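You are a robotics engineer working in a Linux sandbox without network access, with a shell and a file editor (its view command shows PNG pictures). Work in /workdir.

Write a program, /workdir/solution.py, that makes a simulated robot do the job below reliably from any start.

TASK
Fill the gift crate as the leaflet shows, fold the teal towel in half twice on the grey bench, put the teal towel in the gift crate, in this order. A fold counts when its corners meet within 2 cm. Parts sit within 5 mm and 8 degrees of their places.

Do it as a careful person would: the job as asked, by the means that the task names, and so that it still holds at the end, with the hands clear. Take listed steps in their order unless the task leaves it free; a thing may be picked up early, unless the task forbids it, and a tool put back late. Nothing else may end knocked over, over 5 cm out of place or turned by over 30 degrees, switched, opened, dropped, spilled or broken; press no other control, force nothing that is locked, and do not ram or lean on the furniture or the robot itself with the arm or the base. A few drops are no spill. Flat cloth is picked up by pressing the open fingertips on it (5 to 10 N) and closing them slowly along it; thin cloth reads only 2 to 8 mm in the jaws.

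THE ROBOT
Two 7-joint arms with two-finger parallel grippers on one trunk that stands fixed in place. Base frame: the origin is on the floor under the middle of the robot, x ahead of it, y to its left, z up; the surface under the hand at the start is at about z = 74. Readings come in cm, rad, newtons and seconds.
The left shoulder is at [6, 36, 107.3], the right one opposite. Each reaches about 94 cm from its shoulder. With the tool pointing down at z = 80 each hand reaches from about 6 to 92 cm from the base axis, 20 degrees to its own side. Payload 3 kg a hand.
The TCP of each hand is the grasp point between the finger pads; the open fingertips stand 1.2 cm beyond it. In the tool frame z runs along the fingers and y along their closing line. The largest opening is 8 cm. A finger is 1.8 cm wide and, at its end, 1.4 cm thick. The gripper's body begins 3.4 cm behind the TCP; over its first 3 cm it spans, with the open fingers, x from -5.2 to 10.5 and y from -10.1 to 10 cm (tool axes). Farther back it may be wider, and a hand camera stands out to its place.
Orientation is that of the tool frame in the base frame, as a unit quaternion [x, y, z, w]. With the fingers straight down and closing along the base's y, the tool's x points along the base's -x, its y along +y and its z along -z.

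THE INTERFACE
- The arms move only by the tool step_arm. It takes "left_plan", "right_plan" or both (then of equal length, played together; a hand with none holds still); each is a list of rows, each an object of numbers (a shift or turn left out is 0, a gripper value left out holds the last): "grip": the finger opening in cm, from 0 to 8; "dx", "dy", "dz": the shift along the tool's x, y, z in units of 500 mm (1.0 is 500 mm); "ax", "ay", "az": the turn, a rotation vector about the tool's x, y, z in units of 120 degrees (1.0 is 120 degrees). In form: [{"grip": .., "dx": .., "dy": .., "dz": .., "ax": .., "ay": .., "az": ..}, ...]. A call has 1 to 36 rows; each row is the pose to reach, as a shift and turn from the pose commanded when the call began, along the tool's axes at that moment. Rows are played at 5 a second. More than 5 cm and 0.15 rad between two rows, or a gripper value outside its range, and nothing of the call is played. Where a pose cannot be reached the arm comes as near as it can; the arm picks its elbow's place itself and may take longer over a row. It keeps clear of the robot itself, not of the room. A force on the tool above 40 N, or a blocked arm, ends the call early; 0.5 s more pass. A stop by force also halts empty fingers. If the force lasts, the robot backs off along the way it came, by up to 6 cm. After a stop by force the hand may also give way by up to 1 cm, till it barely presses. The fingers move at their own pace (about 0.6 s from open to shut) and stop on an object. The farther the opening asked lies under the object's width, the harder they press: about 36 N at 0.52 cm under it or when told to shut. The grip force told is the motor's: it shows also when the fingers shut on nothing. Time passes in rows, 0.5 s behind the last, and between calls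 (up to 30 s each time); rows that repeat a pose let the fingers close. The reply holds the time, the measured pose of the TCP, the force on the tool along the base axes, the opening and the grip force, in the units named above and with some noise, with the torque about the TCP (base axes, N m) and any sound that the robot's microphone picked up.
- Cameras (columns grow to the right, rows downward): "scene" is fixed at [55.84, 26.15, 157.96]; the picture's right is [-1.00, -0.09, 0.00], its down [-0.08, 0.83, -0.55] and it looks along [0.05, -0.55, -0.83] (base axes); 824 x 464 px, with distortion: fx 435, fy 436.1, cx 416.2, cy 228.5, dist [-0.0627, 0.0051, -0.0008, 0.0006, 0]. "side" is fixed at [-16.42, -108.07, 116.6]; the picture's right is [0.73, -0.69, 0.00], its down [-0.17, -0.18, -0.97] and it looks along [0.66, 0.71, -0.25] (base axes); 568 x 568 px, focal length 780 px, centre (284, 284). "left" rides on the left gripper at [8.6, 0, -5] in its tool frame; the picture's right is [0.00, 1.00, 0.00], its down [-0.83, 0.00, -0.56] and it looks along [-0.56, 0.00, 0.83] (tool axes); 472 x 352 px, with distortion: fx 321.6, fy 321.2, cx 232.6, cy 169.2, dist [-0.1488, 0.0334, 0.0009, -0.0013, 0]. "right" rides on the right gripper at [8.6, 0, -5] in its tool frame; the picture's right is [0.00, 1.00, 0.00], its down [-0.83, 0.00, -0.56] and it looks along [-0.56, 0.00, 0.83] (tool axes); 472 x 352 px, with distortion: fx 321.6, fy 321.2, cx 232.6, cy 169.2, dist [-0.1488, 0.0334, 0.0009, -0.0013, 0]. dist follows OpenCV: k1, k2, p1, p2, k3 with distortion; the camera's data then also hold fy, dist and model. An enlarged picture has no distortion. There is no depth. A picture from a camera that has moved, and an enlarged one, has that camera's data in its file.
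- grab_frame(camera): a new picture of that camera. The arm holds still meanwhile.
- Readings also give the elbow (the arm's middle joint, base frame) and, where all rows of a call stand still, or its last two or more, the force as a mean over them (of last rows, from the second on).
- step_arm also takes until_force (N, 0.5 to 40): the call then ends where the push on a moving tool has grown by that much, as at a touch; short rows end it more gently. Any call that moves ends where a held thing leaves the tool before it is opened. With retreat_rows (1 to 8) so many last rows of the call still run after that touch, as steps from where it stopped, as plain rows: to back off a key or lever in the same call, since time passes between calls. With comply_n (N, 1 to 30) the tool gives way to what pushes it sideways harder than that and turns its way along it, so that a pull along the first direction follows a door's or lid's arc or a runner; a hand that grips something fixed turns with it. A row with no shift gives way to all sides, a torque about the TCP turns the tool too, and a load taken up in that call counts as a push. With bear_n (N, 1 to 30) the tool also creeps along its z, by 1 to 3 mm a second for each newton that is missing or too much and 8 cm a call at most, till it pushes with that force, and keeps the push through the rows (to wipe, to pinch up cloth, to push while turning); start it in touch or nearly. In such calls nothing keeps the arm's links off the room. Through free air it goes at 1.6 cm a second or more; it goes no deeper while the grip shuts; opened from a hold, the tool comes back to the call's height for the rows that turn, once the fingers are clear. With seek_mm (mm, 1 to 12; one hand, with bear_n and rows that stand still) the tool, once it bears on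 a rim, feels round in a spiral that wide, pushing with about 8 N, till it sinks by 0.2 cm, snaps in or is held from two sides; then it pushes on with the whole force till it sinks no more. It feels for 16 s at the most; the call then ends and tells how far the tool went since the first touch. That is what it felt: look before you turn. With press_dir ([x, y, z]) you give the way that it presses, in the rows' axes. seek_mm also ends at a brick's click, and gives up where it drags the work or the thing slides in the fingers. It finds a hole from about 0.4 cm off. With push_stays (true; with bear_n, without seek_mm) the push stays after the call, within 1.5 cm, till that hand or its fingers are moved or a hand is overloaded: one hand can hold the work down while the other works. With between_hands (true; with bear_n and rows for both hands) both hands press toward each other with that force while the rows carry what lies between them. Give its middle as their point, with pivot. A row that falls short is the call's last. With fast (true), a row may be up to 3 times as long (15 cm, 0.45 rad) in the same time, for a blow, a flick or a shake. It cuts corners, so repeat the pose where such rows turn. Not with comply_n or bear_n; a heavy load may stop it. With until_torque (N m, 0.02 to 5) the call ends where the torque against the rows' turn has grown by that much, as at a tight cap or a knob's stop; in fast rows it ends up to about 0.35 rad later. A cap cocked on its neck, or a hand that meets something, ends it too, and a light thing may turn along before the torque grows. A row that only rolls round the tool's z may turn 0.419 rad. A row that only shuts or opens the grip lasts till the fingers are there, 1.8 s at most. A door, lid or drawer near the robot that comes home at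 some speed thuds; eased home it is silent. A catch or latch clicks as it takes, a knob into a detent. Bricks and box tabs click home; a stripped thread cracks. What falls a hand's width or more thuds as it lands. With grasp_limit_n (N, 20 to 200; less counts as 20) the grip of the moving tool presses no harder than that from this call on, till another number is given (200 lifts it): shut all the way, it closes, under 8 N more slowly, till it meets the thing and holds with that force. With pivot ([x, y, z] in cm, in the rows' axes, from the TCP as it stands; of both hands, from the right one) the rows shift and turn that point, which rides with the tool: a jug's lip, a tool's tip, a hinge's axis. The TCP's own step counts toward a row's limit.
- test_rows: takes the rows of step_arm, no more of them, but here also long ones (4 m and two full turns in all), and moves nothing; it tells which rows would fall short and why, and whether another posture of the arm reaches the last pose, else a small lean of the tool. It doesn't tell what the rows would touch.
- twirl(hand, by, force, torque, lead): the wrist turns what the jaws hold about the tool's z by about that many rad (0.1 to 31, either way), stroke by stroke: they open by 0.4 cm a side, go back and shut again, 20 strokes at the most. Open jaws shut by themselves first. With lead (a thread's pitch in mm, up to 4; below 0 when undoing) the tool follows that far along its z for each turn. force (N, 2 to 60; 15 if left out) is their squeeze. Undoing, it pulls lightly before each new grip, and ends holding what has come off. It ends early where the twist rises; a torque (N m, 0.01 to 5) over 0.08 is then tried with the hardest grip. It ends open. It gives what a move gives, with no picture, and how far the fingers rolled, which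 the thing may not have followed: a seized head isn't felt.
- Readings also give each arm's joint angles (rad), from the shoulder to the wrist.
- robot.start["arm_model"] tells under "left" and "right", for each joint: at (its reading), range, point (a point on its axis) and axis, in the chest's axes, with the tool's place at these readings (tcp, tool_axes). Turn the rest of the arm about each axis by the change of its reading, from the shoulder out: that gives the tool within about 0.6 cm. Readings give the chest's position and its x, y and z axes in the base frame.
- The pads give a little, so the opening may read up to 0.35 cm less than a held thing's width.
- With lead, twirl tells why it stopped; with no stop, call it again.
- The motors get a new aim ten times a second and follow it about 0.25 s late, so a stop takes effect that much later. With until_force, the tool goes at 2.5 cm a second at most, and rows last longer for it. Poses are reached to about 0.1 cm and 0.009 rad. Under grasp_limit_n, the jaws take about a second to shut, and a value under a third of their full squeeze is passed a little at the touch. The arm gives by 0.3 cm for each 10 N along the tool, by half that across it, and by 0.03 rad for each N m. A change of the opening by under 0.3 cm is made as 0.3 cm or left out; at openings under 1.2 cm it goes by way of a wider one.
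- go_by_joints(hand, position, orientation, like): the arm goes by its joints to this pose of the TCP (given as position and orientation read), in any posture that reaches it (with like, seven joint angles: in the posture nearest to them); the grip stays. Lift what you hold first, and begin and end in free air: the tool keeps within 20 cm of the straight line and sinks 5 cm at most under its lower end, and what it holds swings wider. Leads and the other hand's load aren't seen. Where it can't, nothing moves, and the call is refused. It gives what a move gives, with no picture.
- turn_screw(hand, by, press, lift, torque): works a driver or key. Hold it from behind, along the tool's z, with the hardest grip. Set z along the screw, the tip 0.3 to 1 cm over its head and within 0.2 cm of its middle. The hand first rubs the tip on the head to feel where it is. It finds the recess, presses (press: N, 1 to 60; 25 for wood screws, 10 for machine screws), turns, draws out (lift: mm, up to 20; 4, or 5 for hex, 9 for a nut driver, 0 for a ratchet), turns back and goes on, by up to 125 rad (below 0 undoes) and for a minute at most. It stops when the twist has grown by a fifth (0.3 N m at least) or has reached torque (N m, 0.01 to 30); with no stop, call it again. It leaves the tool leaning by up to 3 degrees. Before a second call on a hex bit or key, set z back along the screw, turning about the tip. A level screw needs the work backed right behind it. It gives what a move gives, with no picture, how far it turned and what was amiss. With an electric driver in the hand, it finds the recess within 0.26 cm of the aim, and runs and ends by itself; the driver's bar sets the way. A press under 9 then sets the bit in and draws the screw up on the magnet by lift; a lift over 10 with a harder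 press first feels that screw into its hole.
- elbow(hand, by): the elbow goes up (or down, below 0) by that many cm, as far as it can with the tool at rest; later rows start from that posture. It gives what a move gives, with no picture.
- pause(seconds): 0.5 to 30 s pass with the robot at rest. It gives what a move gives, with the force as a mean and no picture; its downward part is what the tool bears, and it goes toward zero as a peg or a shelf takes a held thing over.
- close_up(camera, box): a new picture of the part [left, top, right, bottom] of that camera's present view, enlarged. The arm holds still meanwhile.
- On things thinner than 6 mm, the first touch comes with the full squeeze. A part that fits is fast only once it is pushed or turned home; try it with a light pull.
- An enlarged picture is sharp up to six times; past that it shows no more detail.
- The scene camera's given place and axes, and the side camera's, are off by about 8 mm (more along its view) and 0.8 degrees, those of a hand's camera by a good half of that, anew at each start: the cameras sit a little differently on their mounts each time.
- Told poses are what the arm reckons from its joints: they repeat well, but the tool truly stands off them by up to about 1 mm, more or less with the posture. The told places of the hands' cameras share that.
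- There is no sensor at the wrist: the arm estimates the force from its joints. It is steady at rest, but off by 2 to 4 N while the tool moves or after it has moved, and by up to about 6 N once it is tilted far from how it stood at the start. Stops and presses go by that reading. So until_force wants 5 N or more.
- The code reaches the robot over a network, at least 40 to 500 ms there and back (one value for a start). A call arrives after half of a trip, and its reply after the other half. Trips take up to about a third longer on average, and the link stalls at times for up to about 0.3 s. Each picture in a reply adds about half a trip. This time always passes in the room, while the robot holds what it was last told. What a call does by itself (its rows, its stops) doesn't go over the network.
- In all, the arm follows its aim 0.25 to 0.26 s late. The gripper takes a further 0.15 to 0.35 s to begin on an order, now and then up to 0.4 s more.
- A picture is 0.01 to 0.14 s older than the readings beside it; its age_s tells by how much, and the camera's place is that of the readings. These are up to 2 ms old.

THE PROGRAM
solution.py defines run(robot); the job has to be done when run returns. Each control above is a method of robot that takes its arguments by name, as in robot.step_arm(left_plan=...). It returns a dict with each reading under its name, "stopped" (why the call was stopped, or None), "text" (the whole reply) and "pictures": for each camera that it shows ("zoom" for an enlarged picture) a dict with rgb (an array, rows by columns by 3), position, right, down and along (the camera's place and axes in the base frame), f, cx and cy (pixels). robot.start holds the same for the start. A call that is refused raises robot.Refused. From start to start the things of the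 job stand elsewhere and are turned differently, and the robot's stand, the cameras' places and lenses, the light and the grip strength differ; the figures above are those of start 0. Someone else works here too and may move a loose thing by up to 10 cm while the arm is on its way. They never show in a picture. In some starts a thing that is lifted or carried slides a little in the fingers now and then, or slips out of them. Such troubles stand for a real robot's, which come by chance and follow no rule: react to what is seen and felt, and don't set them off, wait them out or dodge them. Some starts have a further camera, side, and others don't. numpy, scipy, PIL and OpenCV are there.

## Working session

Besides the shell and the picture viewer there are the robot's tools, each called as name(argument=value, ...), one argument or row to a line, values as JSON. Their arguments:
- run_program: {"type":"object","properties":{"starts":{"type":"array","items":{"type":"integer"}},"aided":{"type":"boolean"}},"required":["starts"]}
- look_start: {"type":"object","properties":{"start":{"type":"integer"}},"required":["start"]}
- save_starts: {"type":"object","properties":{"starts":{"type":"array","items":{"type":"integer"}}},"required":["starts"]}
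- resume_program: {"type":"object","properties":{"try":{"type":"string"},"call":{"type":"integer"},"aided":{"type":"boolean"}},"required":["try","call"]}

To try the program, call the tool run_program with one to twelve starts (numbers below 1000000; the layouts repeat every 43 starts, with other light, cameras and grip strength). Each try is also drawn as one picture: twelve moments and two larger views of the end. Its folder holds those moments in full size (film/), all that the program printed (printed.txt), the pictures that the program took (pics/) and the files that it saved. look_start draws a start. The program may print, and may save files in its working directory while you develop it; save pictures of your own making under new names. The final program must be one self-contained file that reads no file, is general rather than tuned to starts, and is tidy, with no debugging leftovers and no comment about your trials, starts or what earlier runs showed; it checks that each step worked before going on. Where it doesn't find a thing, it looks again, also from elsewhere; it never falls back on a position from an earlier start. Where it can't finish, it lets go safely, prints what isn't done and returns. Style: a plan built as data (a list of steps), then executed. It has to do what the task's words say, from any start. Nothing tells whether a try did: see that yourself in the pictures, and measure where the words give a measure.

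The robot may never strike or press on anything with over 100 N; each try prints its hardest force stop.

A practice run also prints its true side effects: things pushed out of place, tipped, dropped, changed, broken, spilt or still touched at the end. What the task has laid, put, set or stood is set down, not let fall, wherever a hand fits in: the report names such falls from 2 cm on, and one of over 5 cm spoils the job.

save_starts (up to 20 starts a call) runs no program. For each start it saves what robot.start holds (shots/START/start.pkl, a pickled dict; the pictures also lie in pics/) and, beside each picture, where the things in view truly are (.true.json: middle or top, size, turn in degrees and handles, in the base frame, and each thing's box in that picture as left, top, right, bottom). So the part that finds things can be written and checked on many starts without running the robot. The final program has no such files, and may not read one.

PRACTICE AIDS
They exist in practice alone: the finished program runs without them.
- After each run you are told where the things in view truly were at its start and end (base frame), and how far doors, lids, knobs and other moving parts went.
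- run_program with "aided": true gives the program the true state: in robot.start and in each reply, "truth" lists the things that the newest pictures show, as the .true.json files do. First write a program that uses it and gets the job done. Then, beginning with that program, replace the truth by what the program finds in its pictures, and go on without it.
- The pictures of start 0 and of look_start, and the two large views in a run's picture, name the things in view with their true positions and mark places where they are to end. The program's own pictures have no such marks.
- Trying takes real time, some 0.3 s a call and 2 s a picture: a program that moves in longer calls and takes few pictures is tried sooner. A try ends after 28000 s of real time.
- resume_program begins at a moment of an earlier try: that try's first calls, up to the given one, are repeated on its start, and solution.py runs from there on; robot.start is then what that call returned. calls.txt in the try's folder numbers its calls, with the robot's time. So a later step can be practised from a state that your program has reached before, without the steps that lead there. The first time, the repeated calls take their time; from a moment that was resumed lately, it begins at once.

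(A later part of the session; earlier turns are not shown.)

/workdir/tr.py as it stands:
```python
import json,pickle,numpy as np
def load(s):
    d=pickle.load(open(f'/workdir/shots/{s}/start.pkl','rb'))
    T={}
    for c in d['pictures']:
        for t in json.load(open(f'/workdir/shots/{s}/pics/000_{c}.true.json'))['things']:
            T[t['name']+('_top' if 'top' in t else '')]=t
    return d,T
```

```bash
cd /workdir && cat src/d_world.py; cat mock.py
```

```text
# ---------------------------------------------------------------- what stands where

SEARCH_LEVELS = (0.0, HOLDER_FLOOR, 1.0, HOLDER_TOP, INSERT_TOP)


class World:
    """The things on the bench as they were last seen, and the ways of looking for them."""

    def __init__(self, arms):
        self.arms, self.cameras = arms, {hand: Camera() for hand in HANDS}
        self.crate, self.holder = make_crate(), make_holder()
        self.parts = {name: Body(name, part.solids) for name, part in PARTS.items()}
        self.packed, self.misses, self.packer, self.just_found = set(), [], None, None
        self.front = self.site = self.towel_spot = self.open_side = None

    def bodies(self, but=None):
        things = (self.crate, self.holder, *self.parts.values())
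        return [body for body in things if body.pose is not None and not (but and body.name == but.name)]

    def bench(self):
        """A frame under the crate's middle whose x points to the back of the bench."""
        yaw, place = yaw_of(self.crate.pose), self.crate.pose[:3, 3]
        yaw += 180 * (abs(wrap(yaw - bearing(place))) > 90)
        if self.holder.pose is not None:
            yaw += wrap(yaw_of(self.holder.pose) - yaw, 180) / 2
        return standing(place, BENCH_Z, yaw)

    def leaflet(self):
        """A leaning board in front of where the leaflet stands, behind the crate and the holder."""
        bench = self.bench()
        back = max(apply(invert(bench) @ body.pose, [(-end, 0, 0), (end, 0, 0)])[:, 0].max()
                   for body, end in ((self.crate, 17.3), (self.holder, 16.0)) if body.pose is not None)
        board = box((0, 20), (-62, 28), (0, 33), "bench")
        return Body("leaflet", [board], bench @ pose((back + 3.0, 0, 0), about("y", 36)))

    def on_bench(self, origin, rays):
        """Which rays meet the part of the bench where the job's things can be."""
        hits = origin + rays * (BENCH_Z - origin[2]) / np.minimum(rays[:, 2:], -1e-3)
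        x, y, _ = apply(invert(self.bench()), hits).T
        return (np.abs(x) < 34) & (np.abs(y) < 65)

    def seat(self, part):
        return self.crate.pose @ pose(PARTS[part.name].seat)

    def is_seated(self, part):
        off = invert(self.seat(part)) @ part.pose
        turned = 0 if part.round else abs(wrap(yaw_of(off), 180))
        return length(off[:2, 3]) < 0.6 and abs(off[2, 3]) < 0.45 and max(tilt_of(off), turned) < 7

    def note(self, part):
        """Parts in their places ride with the crate from now on."""
        self.packed.discard(part.name)
        if self.is_seated(part):
            self.packed.add(part.name)
            part.pose = self.seat(part)

    def put_crate(self, frame):
        self.crate.pose = frame
        for name in self.packed:
            self.parts[name].pose = self.seat(self.parts[name])

    def was_missed(self, strokes):
        """Whether one of the strokes begins where a hand could not get to."""
        return any(np.abs(nips[0].pose() - miss).max() < 0.7 for nips in strokes.values() for miss in self.misses)

    def park(self, hand):
        """Takes the open hand up and out of the other's way."""
        y = min(self.crate.pose[1, 3] + 54, 46) if hand == "left" else -46
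        goal = pose((44, y, 111), tool_axes(0))
        if length((self.arms.pose(hand) - goal)[:3, 3]) > 3:
            self.arms.travel(hand, goal, 8)

    # ------------------------------------------------------------ looking

    def look(self, hand):
        picture = self.arms.call("grab_frame", camera=hand)["pictures"][hand]
        return View(picture, self.cameras[hand], self.arms.pose(hand), self.arms.width(hand))

    def look_around(self, hand, target, distance, turns, steepest=-20):
        views = []
        for turn in turns:
            self.arms.travel(hand, viewpoint(hand, target, distance, turn, steepest))
            views.append(self.look(hand))
        return views

    def survey(self):
        """Finds the crate, the holder and the parts."""
        for reach, side, pitch in ((44, 22, -8), (46, 16, 15), (34, 30, -20)):
            views = []
            for hand, y in zip(HANDS, (side, -side)):
                self.arms.travel(hand, pose((reach, y, 114), tool_axes(0, pitch)), 8)
                views.append(self.look(hand))
            if self.find_crate(views):
                middle = apply(self.bench(), (0, -11, 0))
                self.packer = min(HANDS, key=lambda hand: length(middle - SHOULDER[hand]))
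                self.park(other(self.packer))
                if self.calibrate(self.packer, views):
                    break
        else:
            raise Failed("the crate was not found")
        self.take_stock()

    def find_crate(self, views):
        found = search(self.crate, views, [], lambda origin, rays: 1, [0.0], False)
        if found and found[0][1] > 50 * len(views):
            self.put_crate(found[0][0])
            return True
        return False

    def calibrate(self, hand, earlier=()):
        """Learns how the hand's camera sits on its mount from views of the crate."""
        camera, middle = self.cameras[hand], self.crate.pose[:3, 3] + UP * 3
        views = self.look_around(hand, middle, 38, (-65, 0, 65))
        views += self.look_around(hand, apply(self.bench(), (0, -16, 4)), 42, (35, -35)) * (hand == self.packer)
        earlier = [view for view in earlier if view.camera is camera]
        for chosen in (views + earlier, views):
            camera.mount = np.zeros(6)
            share = align(self.crate, chosen, self.bodies(self.crate), freedom(self.crate.pose),
                          (2, 1, 0.5, 0.25, 0.25), camera)
            self.put_crate(self.crate.pose)
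            camera.calibrated = share > 0.65
            if camera.calibrated or not self.find_crate(views):
                break
        return camera.calibrated

    def follow_crate(self, views):
        """Brings the crate's pose up to date if it is near where it was."""
        crate = self.crate.at(self.crate.pose)
        share = align(crate, views, self.bodies(crate), freedom(crate.pose, slide=0.5, turn=0.03))
        if share > 0.4:
            self.put_crate(crate.pose)
        return share > 0.4

    def relocate_crate(self, hand):
        for distance, turns in ((40, (-30, 30)), (52, (-50, 0, 50))):
            views = self.look_around(hand, self.crate.pose[:3, 3], distance, turns)
            if self.follow_crate(views) or (self.find_crate(views) and self.follow_crate(views)):
                return views
        raise Failed("the crate was not found again")

    def find_holder(self, views):
        """Tries the poses that pairs of parts in their pockets would give the holder."""
        loose = [part for part in self.parts.values() if part.pose is not None and part.name not in self.packed]
        stock = np.array([(*PARTS[part.name].stock, 0) for part in loose])
        seen = np.array([(*part.pose[:2, 3], BENCH_Z) for part in loose])
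        guesses = []
        for a, b in combinations(range(len(loose)), 2):
            axes = about("z", bearing(seen[b] - seen[a]) - bearing(stock[b] - stock[a]))
            frame = pose((seen[a] + seen[b] - axes @ (stock[a] + stock[b])) / 2, axes)
            guesses.append((np.minimum(np.linalg.norm(apply(frame, stock) - seen, axis=1), 1.5).sum(), frame))
        frames = [frame for _, frame in sorted(guesses, key=lambda guess: guess[0])[:2]]
        best = 0.3
        for frame in frames + [self.holder.pose] * (self.holder.pose is not None):
            holder = self.holder.at(frame)
            share = align(holder, views, self.bodies(holder), freedom(frame, slide=0.7, turn=0.05))
            if share > best:
                best, self.holder.pose = share, holder.pose

    def take_stock(self):
        """Finds the parts that stand to the right of the crate; the least colourful ones come last."""
        views = self.look_around(self.packer, apply(self.bench(), (0, -22, 4)), 42, (-35, 35))
        order = sorted(self.parts.values(), key=lambda part: {"black": 1, "white": 2}.get(part.solids[0].colour, 0))
        for part in order:
            self.find(part, views, False)
        self.find_holder(views)
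        for part in order:
            if part.pose is None or self.stand(part, views) < 0.35:
                self.locate(part)

    def levels(self, part):
        """The heights on which the part can rest where it is, the likeliest first."""
        foot = np.append(part.middle[:2], BENCH_Z + 0.3)
        if self.crate.distance(foot) < 0 or length((self.seat(part) - part.pose)[:2, 3]) < 1:
            return PARTS[part.name].seat[2], CRATE_FLOOR, INSERT_TOP
        if self.holder.pose is None or self.holder.distance(foot) < 0:
            return HOLDER_FLOOR, HOLDER_TOP
        return 0.0,

    def stand(self, part, views):
        """Aligns a part that is known to stand upright."""
        part.pose = standing(part.middle, BENCH_Z + self.levels(part)[0], yaw_of(part.pose))
        return align(part, views, self.bodies(part), freedom(part.pose))

    def settle(self, part, views):
        """Aligns the part freely, and rests it on a level if it all but stands or lies there."""
        others = self.bodies(part)
        share = align(part, views, others, freedom(part.pose, 1.0, 1.0, 0.2, 0.2), (0.8, 0.4, 0.2, 0.2))
        up, middle, best = part.pose[2, :3], part.middle, share - 0.1
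        sides = [UP, -UP, unit(up * (1, 1, 0))] if part.round else [*np.eye(3), *-np.eye(3)]
        side = max(sides, key=lambda side: side @ up)
        axes = Rotation.align_vectors([UP], [part.pose[:3, :3] @ side])[0].as_matrix() @ part.pose[:3, :3]
        rise = length(side * (*part.half[:2], part.height / 2))
        for level in self.levels(part) if side @ up > 0.985 else ():
            lift = BENCH_Z + level + rise - middle[2]
            resting = part.at(pose(middle + UP * lift, axes) @ pose(-UP * part.height / 2))
            fit = align(resting, views, others, freedom(resting.pose), (0.4, 0.2)) if abs(lift) < 1.1 else 0.0
            if fit - 0.05 * abs(lift) > best:
                best, share, part.pose = fit - 0.05 * abs(lift), fit, resting.pose
        return share

    def find(self, part, views, tumbled):
        """Searches the views for the part; a tumbled one may lie in any way."""
        others, best, tried = self.bodies(part), 0.0, []
        found = search(part, views, others, self.on_bench, SEARCH_LEVELS[:5 if tumbled else 2], tumbled)
        for frame, score in found:
            if score < 0.4 * found[0][1] or any(np.abs(frame - old)[:3, 2:].max() < 0.25 for old in tried):
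                continue
            tried.append(frame)
            trial = part.at(frame)
            share = self.settle(trial, views) if tumbled else self.stand(trial, views)
            turn = upturn(trial, views, others) if tumbled and len(part.solids) == 1 else 0
            if turn:
                trial.pose = trial.turned(about("x", turn))
                share = self.settle(trial, views)
            colours, cover = agreement(trial, views, others)
            quality = share ** 2 * (colours + 0.4) * cover ** 0.5
            if share > 0.35 and quality > best:
                best, part.pose = quality, trial.pose
        if best:
            self.note(part)
        return best > 0

    def confirm(self, part, views):
        """Refines the part's pose and says whether it still is where it was."""
        trial = part.at(part.pose)
        share = align(trial, views, self.bodies(part), freedom(part.pose, slide=0.3, turn=0.06))
        if share < 0.5 or length(trial.middle - part.middle) > 0.8:
            return False
        part.pose = trial.pose
        return True

    def locate(self, part):
        """Looks for the part round its last place, then farther off, and checks its neighbours too."""
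        bench = self.bench()
        near = apply(bench, (0, -22, 3)) if part.pose is None else np.append(part.middle[:2], BENCH_Z + 3)
        elsewhere = [apply(bench, (x, y, 2)) for x, y in ((0, -26), (-4, 0), (0, 24), (0, -46), (16, -12))]
        self.packed.discard(part.name)
        for spot, distance in [(near, 32)] + [(spot, 46) for spot in elsewhere]:
            for _ in range(2):
                views = self.look_around(self.packer, spot, distance, (-60, 60), 0)
                views += self.look_around(self.packer, spot, distance, (0,))
                self.review(views, part)
                if not self.find(part, views, True):
                    break
                if distance < 40 and length(part.middle - spot) < 9:
                    self.just_found = part
                    return
                spot, distance = part.middle, 32
        raise Failed(f"the {part.name} was not found")

    def review(self, views, sought):
        """Checks the other things that the views show."""
        def shown(body):
            return sum(len(visible_edges(view, body, self.bodies(body))[0]) for view in views)

        if shown(self.crate) > 300 and not self.follow_crate(views):
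            self.relocate_crate(self.packer)
        for part in self.parts.values():
            if part is not sought and part.pose is not None and part.name not in self.packed:
                if shown(part) > 30 and not self.confirm(part, views):
                    self.find(part, views, True)
        self.find_holder(views)


"""Kinematic mock: python mock.py start [drop spec]"""
import sys,time,numpy as np,cv2,pickle
import solution as S
from solution import *
from ds import true_bodies,NAMES
from tr import load
COL={'red':(170,40,40),'pink':(200,130,170),'purple':(90,50,150),'blue':(50,110,170),'green':(25,95,55),'insert':(75,105,78),'yellow':(190,175,60),'cap':(190,170,115),'wood':(180,145,100),'orange':(190,100,45),'white':(215,215,215),'black':(35,35,35),'holder':(105,105,108),'bench':(165,165,165),'hand':(45,45,45),'teal':(50,150,150)}
class Mock:
    class Refused(Exception): pass
    def __init__(s,n,falls={}):
        st,T=load(n); s.start=st; s.B=true_bodies(T); s.falls=dict(falls); s.t=0; s.held=None; s.calls=0; s.pics=[]
        A=Arms(s); s.P={h:A.pose(h) for h in HANDS}; s.W={h:8. for h in HANDS}; s.pic0=st['pictures']['left']; s.rng=np.random.default_rng(n)
        c=np.array(T['teal towel']['centre'][:2]); s.cloth=c+np.array([[-4,11],[-7,2],[-5,-6],[-1,-9],[4,-4],[10,-8],[12,-6],[6,3]]); s.stage=0; s.nip={}; s.pin={}
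    def reply(s,stopped=None,text=''):
        s.calls+=1; r=dict(stopped=stopped,text=text,time=s.t,pictures={})
        for h in HANDS: r.update({h+'_position':s.P[h][:3,3].tolist(),h+'_orientation':Rotation.from_matrix(s.P[h][:3,:3]).as_quat().tolist(),h+'_width':s.W[h],h+'_wrist_force':(unit((s.P[other(h)]-s.P[h])[:3,3])*max(0,length((s.P['left']-s.P['right'])[:3,3])-25.3)*3*(len(s.nip)==2)).tolist(),h+'_elbow':0})
        return r
    def goal(s,base,row): return base@pose(np.array([row.get(k,0) for k in('dx','dy','dz')])*50,spin(np.array([row.get(k,0) for k in('ax','ay','az')])*np.radians(120)))
    def test_rows(s,**k):
        for h in HANDS:
            for row in k.get(h+'_plan',[]):
                assert len(k[h+'_plan'])<=36
                if spare_reach(h,s.goal(s.P[h],row))<0: return {'rows that would fall short':1,'text':''}
        return {}
    def go_by_joints(s,**k): raise s.Refused('no')
    def pause(s,seconds): return s.reply()
    def step_arm(s,**k):
        for h in HANDS:
            base=s.P[h]; rows=k.get(h+'_plan',[]); assert len(rows)<=36
            for row in rows:
                g=s.goal(base,row); d=invert(s.P[h])@g; s.t+=.2
                assert length(d[:3,3])<5 and length(spin_vector(d[:3,:3]))<.15,(length(d[:3,3]),length(spin_vector(d[:3,:3])))
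                if spare_reach(h,g)<0: return s.reply(None,'out of reach')
                if h in s.nip and g[2,3]>83: s.before=np.mean([s.P[q][:2,3] for q in s.nip if q==h],0); s.before=s.before-(s.before-np.mean([s.P[q][:2,3] for q in s.nip],0))@np.outer(unit(g[:2,0]),unit(g[:2,0]))
                s.P[h]=g
                if 'grip' in row:
                    w=row['grip']
                    if h in s.nip:
                        if w>1: del s.nip[h]; s.last=getattr(s,'last',{}); s.last[h]=g[:2,3]; s.let=True
                        else: w=s.W[h]
                    elif w<.1 and g[2,3]<78.5 and cv2.pointPolygonTest(s.cloth.astype(np.float32),tuple(g[:2,3].astype(float)),True)>-3: s.nip[h]=1; s.pin[h]=g[:2,3]; w=[.5,.5,.5,.9,1.5][min(s.stage,4)]; s.last={}
                    s.low=getattr(s,'low',{})
                    if s.held and s.held[0]==h:
                        if w>s.W[h]: s.release()
                        else: w=s.W[h]
                    elif w<.1:
                        for n in PARTS:
                            b=s.B[n]; y=np.arange(-4,4,.02); m=max((b.distance(apply(g,np.c_[y*0+x,y,y*0+z]))<0).sum() for x in np.arange(-.88,.9,.22) for z in(-.5,.3,1.18))*.02
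                            if m and b.distance(g[:3,3])<1.6: s.held=(h,b,invert(g)@b.pose); w=m; s.t0=s.t
                    s.W[h]=w
                pts=apply(g,hand_skin(round(s.W[h],1)))
                for b in s.B.values():
                    if b.distance(g[:3,3])<15 and not(s.held and b is s.held[1]) and b.distance(pts).min()<-.1: print('   HIT hand',b.name,round(b.distance(pts).min(),2))
                if s.held and s.held[0]==h:
                    b=s.held[1]; b.pose=g@s.held[2]
                    if s.falls.get(b.name) and s.t-s.t0>2: s.fall(b); s.W[h]=0; return s.reply('the held thing left the tool')
                    if k.get('until_force'):
                        c=s.B['gift crate']; seat=c.pose@pose(PARTS[b.name].seat); low=apply(b.pose,skin_of(b.name)[0])[:,2].min()
                        floor=seat[2,3] if length((seat-b.pose)[:2,3])<.5 else 74.6 if c.distance(np.append(b.pose[:2,3],74.3))<0 else 74
                        if low<floor: s.P[h]=shifted(g,UP*(floor-low)); b.pose=s.P[h]@s.held[2]; return s.reply('force')
        if getattr(s,'let',0) and not s.nip:
            s.let=False; s.stage+=1; L=list(s.last.values()); m=np.mean(L,0); h=list(s.last)[0]; y=unit(s.P[h][:2,1]); d=y*np.sign(y@(m-s.before)); n=normal_of(d)
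            deep,wide,off=[(22,29.7,0),(29.7,29.7,0),(13.8,29.7,0),(15.5,13.8,0),(15.5,13.8,0)][min(s.stage,5)-1]
            s.cloth=np.array([m+d*a+n*b for a,b in((4.5,wide/2),(4.5,-wide/2),(4.5-deep,-wide/2),(4.5-deep,wide/2))]); print('   cloth',s.stage,s.cloth.mean(0),'t %.0f'%s.t)
        s.t+=.6; return s.reply()
    def fall(s,b):
        s.held=None; x,y,z,yaw,tilt,roll=s.falls.pop(b.name); R=about('z',yaw)@about('y',tilt)@about('z',roll)
        b.pose=pose(apply(s.B['gift crate'].pose,(x,y,0)),R)@pose(-UP*b.height/2); b.pose[2,3]+=74+z-apply(b.pose,skin_of(b.name)[0])[:,2].min(); print('   FALL',b.name)
    def release(s):
        b=s.held[1]; s.held=None; seat=s.B['gift crate'].pose@pose(PARTS[b.name].seat); e=invert(seat)@b.pose
        print('   release',b.name,e[:3,3].round(2),'tilt %.1f'%tilt_of(e),'t %.0f'%s.t)
        if length(e[:2,3])<.5: b.pose=standing(seat[:3,3],seat[2,3],yaw_of(b.pose))
    def grab_frame(s,camera):
        g=s.P[camera]; R=g[:3,:3]; p={k:s.pic0[k] for k in('f','fy','cx','cy','dist')}
        p.update(position=apply(g,LENS),right=R[:,1],down=R@unit([-.83,0,-.56]),along=R@unit([-.56,0,.83]),rgb=np.full((352,472,3),128,np.uint8))
        v=View(p,Camera(),g,s.W[camera]); px=np.stack(np.meshgrid(np.arange(472),np.arange(352)),-1).reshape(-1,2); rays=v.rays(px); B=list(s.B.values())
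        d,c,o=cast(B+[make_hand(s.W[camera],g,.01)],v.position,rays); im=np.zeros((len(c),3))
        for n in np.unique(c): im[c==n]=COL[n]
        X=v.position+rays*d[:,None]
        for i,b in enumerate(B):
            m=np.flatnonzero(o==i); L=apply(invert(b.pose),X[m])
            if not len(m): continue
            im[m]*=(.8+.2*(b.distance(X[m]+UP*.05)>.03))[:,None]
            for r in b.rims:
                q=np.abs(L-r.centre); ins=((np.hypot(q[:,0],q[:,1])<r.half[0]) if r.round else (q[:,:2]<r.half[:2]).all(1))&(q[:,2]<.3); im[m[ins]]*=.7
            if b.name in SEAM: im[m[L[:,2]>b.height-SEAM[b.name]]]+=12
            elif b.name in PARTS and not b.round: im[m[(L[:,2]>b.height*.55)&(L[:,2]<b.height*.9)&(np.sin(L[:,1]*9)>.5)&(abs(L[:,1])<2.2)]]*=.4
        Y=v.on_level(px,74.3+.5*(s.stage>2))[:,:2]; M=cv2.fillPoly(np.zeros((3000,3000),np.uint8),[np.round((s.cloth+(0,70))*20).astype(np.int32)],1); q=np.clip(np.round((Y+(0,70))*20).astype(int),0,2999); im[(M[q[:,1],q[:,0]]>0)&((c=='bench')|((c=='wood')&(X[:,2]<74.7)))]=(80,150,158)
        p['rgb']=np.clip(cv2.GaussianBlur(im.reshape(352,472,3),(0,0),.6)+s.rng.normal(size=(352,472,3))*2,0,255).astype(np.uint8); s.pics.append(p['rgb'])
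        r=s.reply(); r['pictures']={camera:p}; del r['time']; return r
if __name__=='__main__':
    np.set_printoptions(suppress=True,precision=2,linewidth=170)
    m=Mock(int(sys.argv[1]),eval(sys.argv[2]) if len(sys.argv)>2 else {}); t0=time.time()
    old=S.plan_move
    def pm(w,rl,p,*a):
        t=time.time(); mv=r=old(w,rl,p,*a)
        if mv.hold is not None:
            f=lambda F:'tw%d l%d'%(twist(w.packer,F@mv.hold),np.degrees(np.arccos(-(F@mv.hold)[2,2])))
            print(p.name[:8],'c%.1f w%.1f'%(mv.cost,mv.width),'tcp',(mv.hold[:3,3]-UP*p.height),f(mv.start),f(mv.goal),'direct' if mv.direct else 'REST','dz%.1f'%(mv.goal[2,3]-w.seat(p)[2,3]),'%.1fs'%(time.time()-t))
        return r
    S.plan_move=pm
    try: S.run(m)
    finally: print('calls',m.calls,'pics',len(m.pics),'%.0fs'%(time.time()-t0)); cv2.imwrite('v/m.png',np.hstack(m.pics[-3:])[...,::-1])
```

run_program(
  starts=[0,1,2,3,4,11,18,36],
  aided=true,
)

```text
start 0: the program ran to its end; ended at 474 s after 207 calls; force stops 0; side effects: none; picture: runs/031_start0/film.png
truly, at the start (base frame, cm): gift crate middle [63.9, -24.0, 76.5], turned -94.0 degrees; small shampoo bottle middle [67.9, -47.7, 78.8], turned -90.0 degrees; small body wash bottle middle [73.6, -44.5, 78.8], turned -90.0 degrees; small lotion bottle middle [67.9, -41.3, 78.8], turned -90.0 degrees; hand cream jar middle [51.2, -41.8, 76.6], turned -90.0 degrees; guest soap carton middle [62.2, -44.5, 77.5], turned -90.0 degrees; lip balm middle [56.9, -46.6, 77.7], turned -167.0 degrees; scent roller middle [57.0, -40.3, 78.4], turned -90.0 degrees; nail brush carton middle [58.1, -53.3, 76.6], turned 151.0 degrees; gift card middle [78.9, -44.5, 78.9], turned -90.0 degrees; teal towel middle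 [64.5, 0.4, 76.1], its own corners [[57.9, -1.8, 77.0], [63.5, 4.5, 74.2], [56.6, 4.3, 74.3], [73.5, -10.3, 74.3]], 25% lying open; grey bench top [83.5, -38.5, 74.0], turned -90.0 degrees; gift crate top [57.4, -23.5, 74.6], turned -94.0 degrees; toiletries holder middle [64.1, -44.5, 75.7], turned -90.0 degrees
truly, at the end (base frame, cm): gift crate middle [63.9, -24.0, 76.5], turned -94.0 degrees; small shampoo bottle middle [67.9, -47.7, 78.8], turned -90.0 degrees; small body wash bottle middle [73.6, -44.5, 78.8], turned -90.0 degrees; small lotion bottle middle [67.9, -41.3, 78.8], turned -90.0 degrees; hand cream jar middle [51.2, -41.8, 76.6], turned -90.0 degrees; guest soap carton middle [62.2, -44.5, 77.5], turned -90.0 degrees; lip balm middle [56.9, -46.6, 77.7], turned -167.0 degrees; scent roller middle [57.0, -40.3, 78.4], turned -90.0 degrees; nail brush carton middle [58.1, -53.3, 76.6], turned 151.0 degrees; gift card middle [78.9, -44.5, 78.9], turned -90.0 degrees; teal towel middle [74.5, 9.0, 75.8], its own corners [[59.8, 9.6, 74.8], [75.5, 10.9, 74.3], [77.0, -2.4, 77.2], [75.7, 26.2, 74.3]], 33% lying open; grey bench top [83.5, -38.5, 74.0], turned -90.0 degrees; gift crate top [57.4, -23.5, 74.6], turned -94.0 degrees; toiletries holder middle [64.1, -44.5, 75.7], turned -90.0 degrees
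Stopped: the towel does not come flat. Not done: spread the towel; fold the towel in half; fold it in half again; put the towel in the crate; check the towel in the crate

start 1: the program ran to its end; ended at 632 s after 269 calls; force stops 0; side effects: none; picture: runs/031_start1/film.png
truly, at the start (base frame, cm): gift crate middle [62.8, -23.6, 76.5], turned -91.0 degrees; small shampoo bottle middle [67.9, -50.3, 78.8], turned -92.0 degrees; small body wash bottle middle [73.7, -47.4, 78.8], turned -92.0 degrees; small lotion bottle middle [68.1, -43.9, 78.8], turned -92.0 degrees; hand cream jar middle [51.4, -43.8, 76.6], turned -92.0 degrees; guest soap carton middle [62.3, -46.9, 77.5], turned -92.0 degrees; lip balm middle [46.3, -38.5, 77.3], turned -130.0 degrees; scent roller middle [57.3, -42.5, 78.4], turned -92.0 degrees; nail brush carton middle [57.0, -49.2, 77.0], turned -92.0 degrees; gift card middle [79.0, -47.6, 78.9], turned -92.0 degrees; teal towel middle [62.0, 3.0, 76.3], its own corners [[55.3, 0.0, 76.5], [60.5, 7.3, 74.3], [55.0, 5.0, 74.3], [72.1, -6.2, 74.3]], 24% lying open; grey bench top [83.5, -38.5, 74.0], turned -90.0 degrees; gift crate top [56.3, -23.5, 74.6], turned -91.0 degrees; toiletries holder middle [64.2, -47.0, 75.7], turned -92.0 degrees
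truly, at the end (base frame, cm): gift crate middle [62.8, -23.6, 76.5], turned -91.0 degrees; small shampoo bottle middle [67.9, -50.3, 78.8], turned -92.0 degrees; small body wash bottle middle [73.7, -47.4, 78.8], turned -92.0 degrees; small lotion bottle middle [68.1, -43.9, 78.8], turned -92.0 degrees; hand cream jar middle [51.4, -43.8, 76.6], turned -92.0 degrees; guest soap carton middle [62.3, -46.9, 77.5], turned -92.0 degrees; lip balm middle [46.3, -38.5, 77.3], turned -130.0 degrees; scent roller middle [57.3, -42.5, 78.4], turned -92.0 degrees; nail brush carton middle [57.0, -49.2, 77.0], turned -92.0 degrees; gift card middle [79.0, -47.6, 78.9], turned -92.0 degrees; teal towel middle [66.8, 10.2, 75.6], its own corners [[61.8, 4.4, 74.8], [83.6, 8.3, 74.5], [64.9, 19.9, 74.6], [56.7, 6.1, 74.8]], 33% lying open; grey bench top [83.5, -38.5, 74.0], turned -90.0 degrees; gift crate top [56.3, -23.5, 74.6], turned -91.0 degrees; toiletries holder middle [64.2, -47.0, 75.7], turned -92.0 degrees
Stopped: the towel does not come flat. Not done: spread the towel; fold the towel in half; fold it in half again; put the towel in the crate; check the towel in the crate

start 2: the program ran to its end; ended at 557 s after 298 calls; force stops 0; side effects: none; picture: runs/031_start2/film.png
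truly, at the start (base frame, cm): gift crate middle [58.1, -19.9, 76.5], turned -91.0 degrees; small shampoo bottle middle [62.9, -42.7, 78.8], turned -90.0 degrees; small body wash bottle middle [68.6, -39.5, 78.8], turned -90.0 degrees; small lotion bottle middle [62.9, -36.3, 78.8], turned -90.0 degrees; hand cream jar middle [46.2, -36.8, 76.6], turned -90.0 degrees; guest soap carton middle [57.2, -39.5, 77.5], turned -90.0 degrees; lip balm middle [41.8, -46.5, 77.3], turned 54.0 degrees; scent roller middle [52.0, -35.3, 78.4], turned -90.0 degrees; nail brush carton middle [52.0, -42.0, 77.0], turned -90.0 degrees; gift card middle [73.9, -39.5, 78.9], turned -90.0 degrees; teal towel middle [61.8, 7.8, 76.2], its own corners [[57.5, 2.0, 75.7], [58.7, 10.1, 74.2], [54.0, 7.7, 74.3], [75.6, 3.9, 74.4]], 24% lying open; grey bench top [78.5, -33.5, 74.0], turned -90.0 degrees; gift crate top [51.6, -19.7, 74.6], turned -91.0 degrees; toiletries holder middle [59.1, -39.5, 75.7], turned -90.0 degrees; gift set leaflet middle [90.5, -22.4, 87.3], turned -96.0 degrees
truly, at the end (base frame, cm): gift crate middle [58.1, -19.9, 76.5], turned -91.0 degrees; small shampoo bottle middle [62.9, -42.7, 78.8], turned -90.0 degrees; small body wash bottle middle [68.6, -39.5, 78.8], turned -90.0 degrees; small lotion bottle middle [62.9, -36.3, 78.8], turned -90.0 degrees; hand cream jar middle [46.2, -36.8, 76.6], turned -90.0 degrees; guest soap carton middle [57.2, -39.5, 77.5], turned -90.0 degrees; lip balm middle [41.8, -46.5, 77.3], turned 54.0 degrees; scent roller middle [52.0, -35.3, 78.4], turned -90.0 degrees; nail brush carton middle [52.0, -42.0, 77.0], turned -90.0 degrees; gift card middle [73.9, -39.5, 78.9], turned -90.0 degrees; teal towel middle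 [68.8, 25.2, 75.3], its own corners [[76.0, 33.1, 75.9], [75.7, 31.1, 76.5], [74.8, 32.8, 74.3], [75.7, 32.1, 74.9]], 27% lying open; grey bench top [78.5, -33.5, 74.0], turned -90.0 degrees; gift crate top [51.6, -19.7, 74.6], turned -91.0 degrees; toiletries holder middle [59.1, -39.5, 75.7], turned -90.0 degrees
Stopped: the folded towel cannot be taken. Not done: put the towel in the crate; check the towel in the crate

start 3: the program ran to its end; ended at 850 s after 412 calls; force stops 1, the hardest at 40 N; side effects: none; picture: runs/031_start3/film.png
truly, at the start (base frame, cm): gift crate middle [60.0, -24.7, 76.5], turned -87.0 degrees; small shampoo bottle middle [62.9, -47.7, 78.8], turned -90.0 degrees; small body wash bottle middle [68.6, -44.5, 78.8], turned -90.0 degrees; small lotion bottle middle [62.9, -41.3, 78.8], turned -90.0 degrees; hand cream jar middle [46.2, -41.8, 76.6], turned -90.0 degrees; guest soap carton middle [57.2, -44.5, 77.5], turned -90.0 degrees; lip balm middle [51.3, -52.9, 77.3], turned 103.0 degrees; scent roller middle [52.0, -40.3, 78.4], turned -90.0 degrees; nail brush carton middle [52.0, -47.0, 77.0], turned -90.0 degrees; gift card middle [73.9, -44.5, 78.9], turned -90.0 degrees; teal towel middle [53.1, 9.6, 76.1], its own corners [[46.1, 5.9, 75.2], [50.8, 12.8, 74.2], [46.1, 13.9, 74.3], [65.5, 2.2, 74.3]], 24% lying open; grey bench top [78.5, -38.5, 74.0], turned -90.0 degrees; gift crate top [53.5, -25.0, 74.6], turned -87.0 degrees; toiletries holder middle [59.1, -44.5, 75.7], turned -90.0 degrees
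truly, at the end (base frame, cm): gift crate middle [60.0, -24.7, 76.5], turned -87.0 degrees; small shampoo bottle middle [62.9, -47.7, 78.8], turned -90.0 degrees; small body wash bottle middle [68.6, -44.5, 78.8], turned -90.0 degrees; small lotion bottle middle [62.9, -41.3, 78.8], turned -90.0 degrees; hand cream jar middle [46.2, -41.8, 76.6], turned -90.0 degrees; guest soap carton middle [57.2, -44.5, 77.5], turned -90.0 degrees; lip balm middle [51.3, -52.9, 77.3], turned 103.0 degrees; scent roller middle [52.0, -40.3, 78.4], turned -90.0 degrees; nail brush carton middle [52.0, -47.0, 77.0], turned -90.0 degrees; gift card middle [73.9, -44.5, 78.9], turned -90.0 degrees; teal towel middle [69.3, 5.0, 75.2], its own corners [[76.4, -2.1, 75.8], [75.5, -0.6, 77.3], [77.4, -1.4, 74.4], [77.2, -1.6, 75.3]], 27% lying open; grey bench top [78.5, -38.5, 74.0], turned -90.0 degrees; gift crate top [53.5, -25.0, 74.6], turned -87.0 degrees; toiletries holder middle [59.1, -44.5, 75.7], turned -90.0 degrees
Stopped: the folded towel cannot be taken. Not done: put the towel in the crate; check the towel in the crate

start 4: the program ran to its end; ended at 213 s after 117 calls; force stops 0; side effects: none; picture: runs/031_start4/film.png
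truly, at the start (base frame, cm): gift crate middle [65.6, -15.5, 76.5], turned -89.0 degrees; small shampoo bottle middle [67.9, -37.7, 78.8], turned -90.0 degrees; small body wash bottle middle [73.6, -34.5, 78.8], turned -90.0 degrees; small lotion bottle middle [67.9, -31.3, 78.8], turned -90.0 degrees; hand cream jar middle [51.2, -31.8, 76.6], turned -90.0 degrees; guest soap carton middle [62.2, -34.5, 77.5], turned -90.0 degrees; lip balm middle [61.7, -43.1, 77.3], turned 137.0 degrees; scent roller middle [57.0, -30.3, 78.4], turned -90.0 degrees; nail brush carton middle [57.0, -37.0, 77.0], turned -90.0 degrees; gift card middle [78.9, -34.5, 78.9], turned -90.0 degrees; teal towel middle [62.9, 13.9, 76.4], its own corners [[55.1, 8.0, 74.6], [60.6, 17.4, 74.3], [56.6, 14.3, 74.3], [72.8, 8.2, 74.3]], 21% lying open; grey bench top [83.5, -28.5, 74.0], turned -90.0 degrees; gift crate top [59.1, -15.6, 74.6], turned -89.0 degrees; toiletries holder middle [64.1, -34.5, 75.7], turned -90.0 degrees
truly, at the end (base frame, cm): gift crate middle [65.6, -15.5, 76.5], turned -89.0 degrees; small shampoo bottle middle [67.9, -37.7, 78.8], turned -90.0 degrees; small body wash bottle middle [73.6, -34.5, 78.8], turned -90.0 degrees; small lotion bottle middle [67.9, -31.3, 78.8], turned -90.0 degrees; hand cream jar middle [51.2, -31.8, 76.6], turned -90.0 degrees; guest soap carton middle [62.2, -34.5, 77.5], turned -90.0 degrees; lip balm middle [61.7, -43.1, 77.3], turned 137.0 degrees; scent roller middle [57.0, -30.3, 78.4], turned -90.0 degrees; nail brush carton middle [57.0, -37.0, 77.0], turned -90.0 degrees; gift card middle [78.9, -34.5, 78.9], turned -90.0 degrees; teal towel middle [64.2, 21.4, 74.6], its own corners [[75.8, 36.3, 74.3], [50.0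, 36.0, 75.5], [49.5, 6.6, 74.3], [75.1, 7.2, 74.3]], 91% lying open; grey bench top [83.5, -28.5, 74.0], turned -90.0 degrees; gift crate top [59.1, -15.6, 74.6], turned -89.0 degrees; toiletries holder middle [64.1, -34.5, 75.7], turned -90.0 degrees
Stopped: the towel does not lie neatly in 1 layers. Not done: fold the towel in half; fold it in half again; put the towel in the crate; check the towel in the crate

start 11: the program ran to its end; ended at 671 s after 346 calls; force stops 2, the hardest at 41 N; side effects: none; picture: runs/031_start11/film.png
truly, at the start (base frame, cm): gift crate middle [60.1, -19.5, 76.5], turned -90.0 degrees; small shampoo bottle middle [62.9, -42.7, 78.8], turned -90.0 degrees; small body wash bottle middle [68.6, -39.5, 78.8], turned -90.0 degrees; small lotion bottle middle [62.9, -36.3, 78.8], turned -90.0 degrees; hand cream jar middle [40.1, -37.6, 76.2], turned -62.0 degrees; guest soap carton middle [57.2, -39.5, 77.5], turned -90.0 degrees; lip balm middle [52.0, -41.2, 77.7], turned 98.0 degrees; scent roller middle [52.0, -35.3, 78.4], turned -90.0 degrees; nail brush carton middle [46.3, -47.9, 76.6], turned -13.0 degrees; gift card middle [73.9, -39.5, 78.9], turned -90.0 degrees; teal towel middle [59.9, 5.2, 76.1], its own corners [[54.9, -0.2, 75.9], [56.9, 8.3, 74.2], [52.3, 4.7, 74.3], [72.3, -1.6, 74.4]], 24% lying open; grey bench top [78.5, -33.5, 74.0], turned -90.0 degrees; gift crate top [53.6, -19.5, 74.6], turned -90.0 degrees; toiletries holder middle [59.1, -39.5, 75.7], turned -90.0 degrees
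truly, at the end (base frame, cm): gift crate middle [60.1, -19.5, 76.5], turned -90.0 degrees; small shampoo bottle middle [62.9, -42.7, 78.8], turned -90.0 degrees; small body wash bottle middle [68.6, -39.5, 78.8], turned -90.0 degrees; small lotion bottle middle [62.9, -36.3, 78.8], turned -90.0 degrees; hand cream jar middle [40.1, -37.6, 76.2], turned -62.0 degrees; guest soap carton middle [57.2, -39.5, 77.5], turned -90.0 degrees; lip balm middle [52.0, -41.2, 77.7], turned 98.0 degrees; scent roller middle [52.0, -35.3, 78.4], turned -90.0 degrees; nail brush carton middle [46.3, -47.9, 76.6], turned -13.0 degrees; gift card middle [73.9, -39.5, 78.9], turned -90.0 degrees; teal towel middle [64.8, 12.3, 75.6], its own corners [[56.8, 16.1, 74.3], [63.3, 7.6, 77.6], [60.7, 9.1, 77.7], [50.5, 16.8, 74.6]], 29% lying open; grey bench top [78.5, -33.5, 74.0], turned -90.0 degrees; gift crate top [53.6, -19.5, 74.6], turned -90.0 degrees; toiletries holder middle [59.1, -39.5, 75.7], turned -90.0 degrees
Stopped: the towel does not come flat. Not done: spread the towel; fold the towel in half; fold it in half again; put the towel in the crate; check the towel in the crate

start 18: the program ran to its end; ended at 777 s after 346 calls; force stops 3, the hardest at 43 N; side effects: none; picture: runs/031_start18/film.png
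truly, at the start (base frame, cm): gift crate middle [59.4, -19.9, 76.5], turned -88.0 degrees; small shampoo bottle middle [62.9, -42.7, 78.8], turned -90.0 degrees; small body wash bottle middle [68.6, -39.5, 78.8], turned -90.0 degrees; small lotion bottle middle [75.9, -47.5, 78.4], turned -56.0 degrees; hand cream jar middle [46.2, -36.8, 76.6], turned -90.0 degrees; guest soap carton middle [57.2, -39.5, 77.5], turned -90.0 degrees; lip balm middle [44.0, -51.4, 77.3], turned 8.0 degrees; scent roller middle [52.0, -35.3, 78.4], turned -90.0 degrees; nail brush carton middle [52.0, -42.0, 77.0], turned -90.0 degrees; gift card middle [73.9, -39.5, 78.9], turned -90.0 degrees; teal towel middle [62.4, 16.8, 76.4], its own corners [[56.5, 12.6, 75.8], [60.6, 19.8, 74.3], [55.7, 22.8, 76.8], [74.5, 9.1, 74.5]], 23% lying open; grey bench top [78.5, -33.5, 74.0], turned -90.0 degrees; gift crate top [52.9, -20.2, 74.6], turned -88.0 degrees; toiletries holder middle [59.1, -39.5, 75.7], turned -90.0 degrees
truly, at the end (base frame, cm): gift crate middle [59.4, -19.9, 76.5], turned -88.0 degrees; small shampoo bottle middle [62.9, -42.7, 78.8], turned -90.0 degrees; small body wash bottle middle [68.6, -39.5, 78.8], turned -90.0 degrees; small lotion bottle middle [75.9, -47.5, 78.4], turned -56.0 degrees; hand cream jar middle [46.2, -36.8, 76.6], turned -90.0 degrees; guest soap carton middle [57.2, -39.5, 77.5], turned -90.0 degrees; lip balm middle [44.0, -51.4, 77.3], turned 8.0 degrees; scent roller middle [52.0, -35.3, 78.4], turned -90.0 degrees; nail brush carton middle [52.0, -42.0, 77.0], turned -90.0 degrees; gift card middle [73.9, -39.5, 78.9], turned -90.0 degrees; teal towel middle [62.4, 12.4, 75.6], its own corners [[68.3, 13.9, 74.3], [71.2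, 13.2, 74.3], [49.2, 13.9, 74.3], [48.8, 9.4, 75.1]], 34% lying open; grey bench top [78.5, -33.5, 74.0], turned -90.0 degrees; gift crate top [52.9, -20.2, 74.6], turned -88.0 degrees; toiletries holder middle [59.1, -39.5, 75.7], turned -90.0 degrees
Stopped: the towel does not come flat. Not done: spread the towel; fold the towel in half; fold it in half again; put the towel in the crate; check the towel in the crate

start 36: the program ran to its end; ended at 466 s after 216 calls; force stops 1, the hardest at 40 N; side effects: none; picture: runs/031_start36/film.png
truly, at the start (base frame, cm): gift crate middle [60.7, -24.1, 76.5], turned -86.0 degrees; small shampoo bottle middle [62.9, -47.7, 78.8], turned -90.0 degrees; small body wash bottle middle [68.6, -44.5, 78.8], turned -90.0 degrees; small lotion bottle middle [62.9, -41.3, 78.8], turned -90.0 degrees; hand cream jar middle [46.2, -41.8, 76.6], turned -90.0 degrees; guest soap carton middle [57.2, -44.5, 77.5], turned -90.0 degrees; lip balm middle [41.2, -48.5, 77.3], turned 83.0 degrees; scent roller middle [52.0, -40.3, 78.4], turned -90.0 degrees; nail brush carton middle [47.6, -51.7, 76.6], turned 173.0 degrees; gift card middle [73.9, -44.5, 78.9], turned -90.0 degrees; teal towel middle [64.5, 3.7, 76.3], its own corners [[58.9, -5.4, 75.2], [62.1, 7.9, 74.3], [57.6, 5.1, 74.3], [75.2, -4.9, 74.3]], 24% lying open; grey bench top [78.5, -38.5, 74.0], turned -90.0 degrees; gift crate top [54.2, -24.5, 74.6], turned -86.0 degrees; toiletries holder middle [59.0, -44.5, 75.7], turned -90.0 degrees
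truly, at the end (base frame, cm): gift crate middle [60.7, -24.1, 76.5], turned -86.0 degrees; small shampoo bottle middle [62.9, -47.7, 78.8], turned -90.0 degrees; small body wash bottle middle [68.6, -44.5, 78.8], turned -90.0 degrees; small lotion bottle middle [62.9, -41.3, 78.8], turned -90.0 degrees; hand cream jar middle [46.2, -41.8, 76.6], turned -90.0 degrees; guest soap carton middle [57.2, -44.5, 77.5], turned -90.0 degrees; lip balm middle [41.2, -48.5, 77.3], turned 83.0 degrees; scent roller middle [52.0, -40.3, 78.4], turned -90.0 degrees; nail brush carton middle [47.6, -51.7, 76.6], turned 173.0 degrees; gift card middle [73.9, -44.5, 78.9], turned -90.0 degrees; teal towel middle [69.0, 6.1, 75.2], its own corners [[75.0, -1.9, 75.7], [74.4, -0.4, 76.6], [76.8, -1.2, 74.3], [76.3, -1.1, 75.0]], 27% lying open; grey bench top [78.5, -38.5, 74.0], turned -90.0 degrees; gift crate top [54.2, -24.5, 74.6], turned -86.0 degrees; toiletries holder middle [59.0, -44.5, 75.7], turned -90.0 degrees
Stopped: the folded towel cannot be taken. Not done: put the towel in the crate; check the towel in the crate
```

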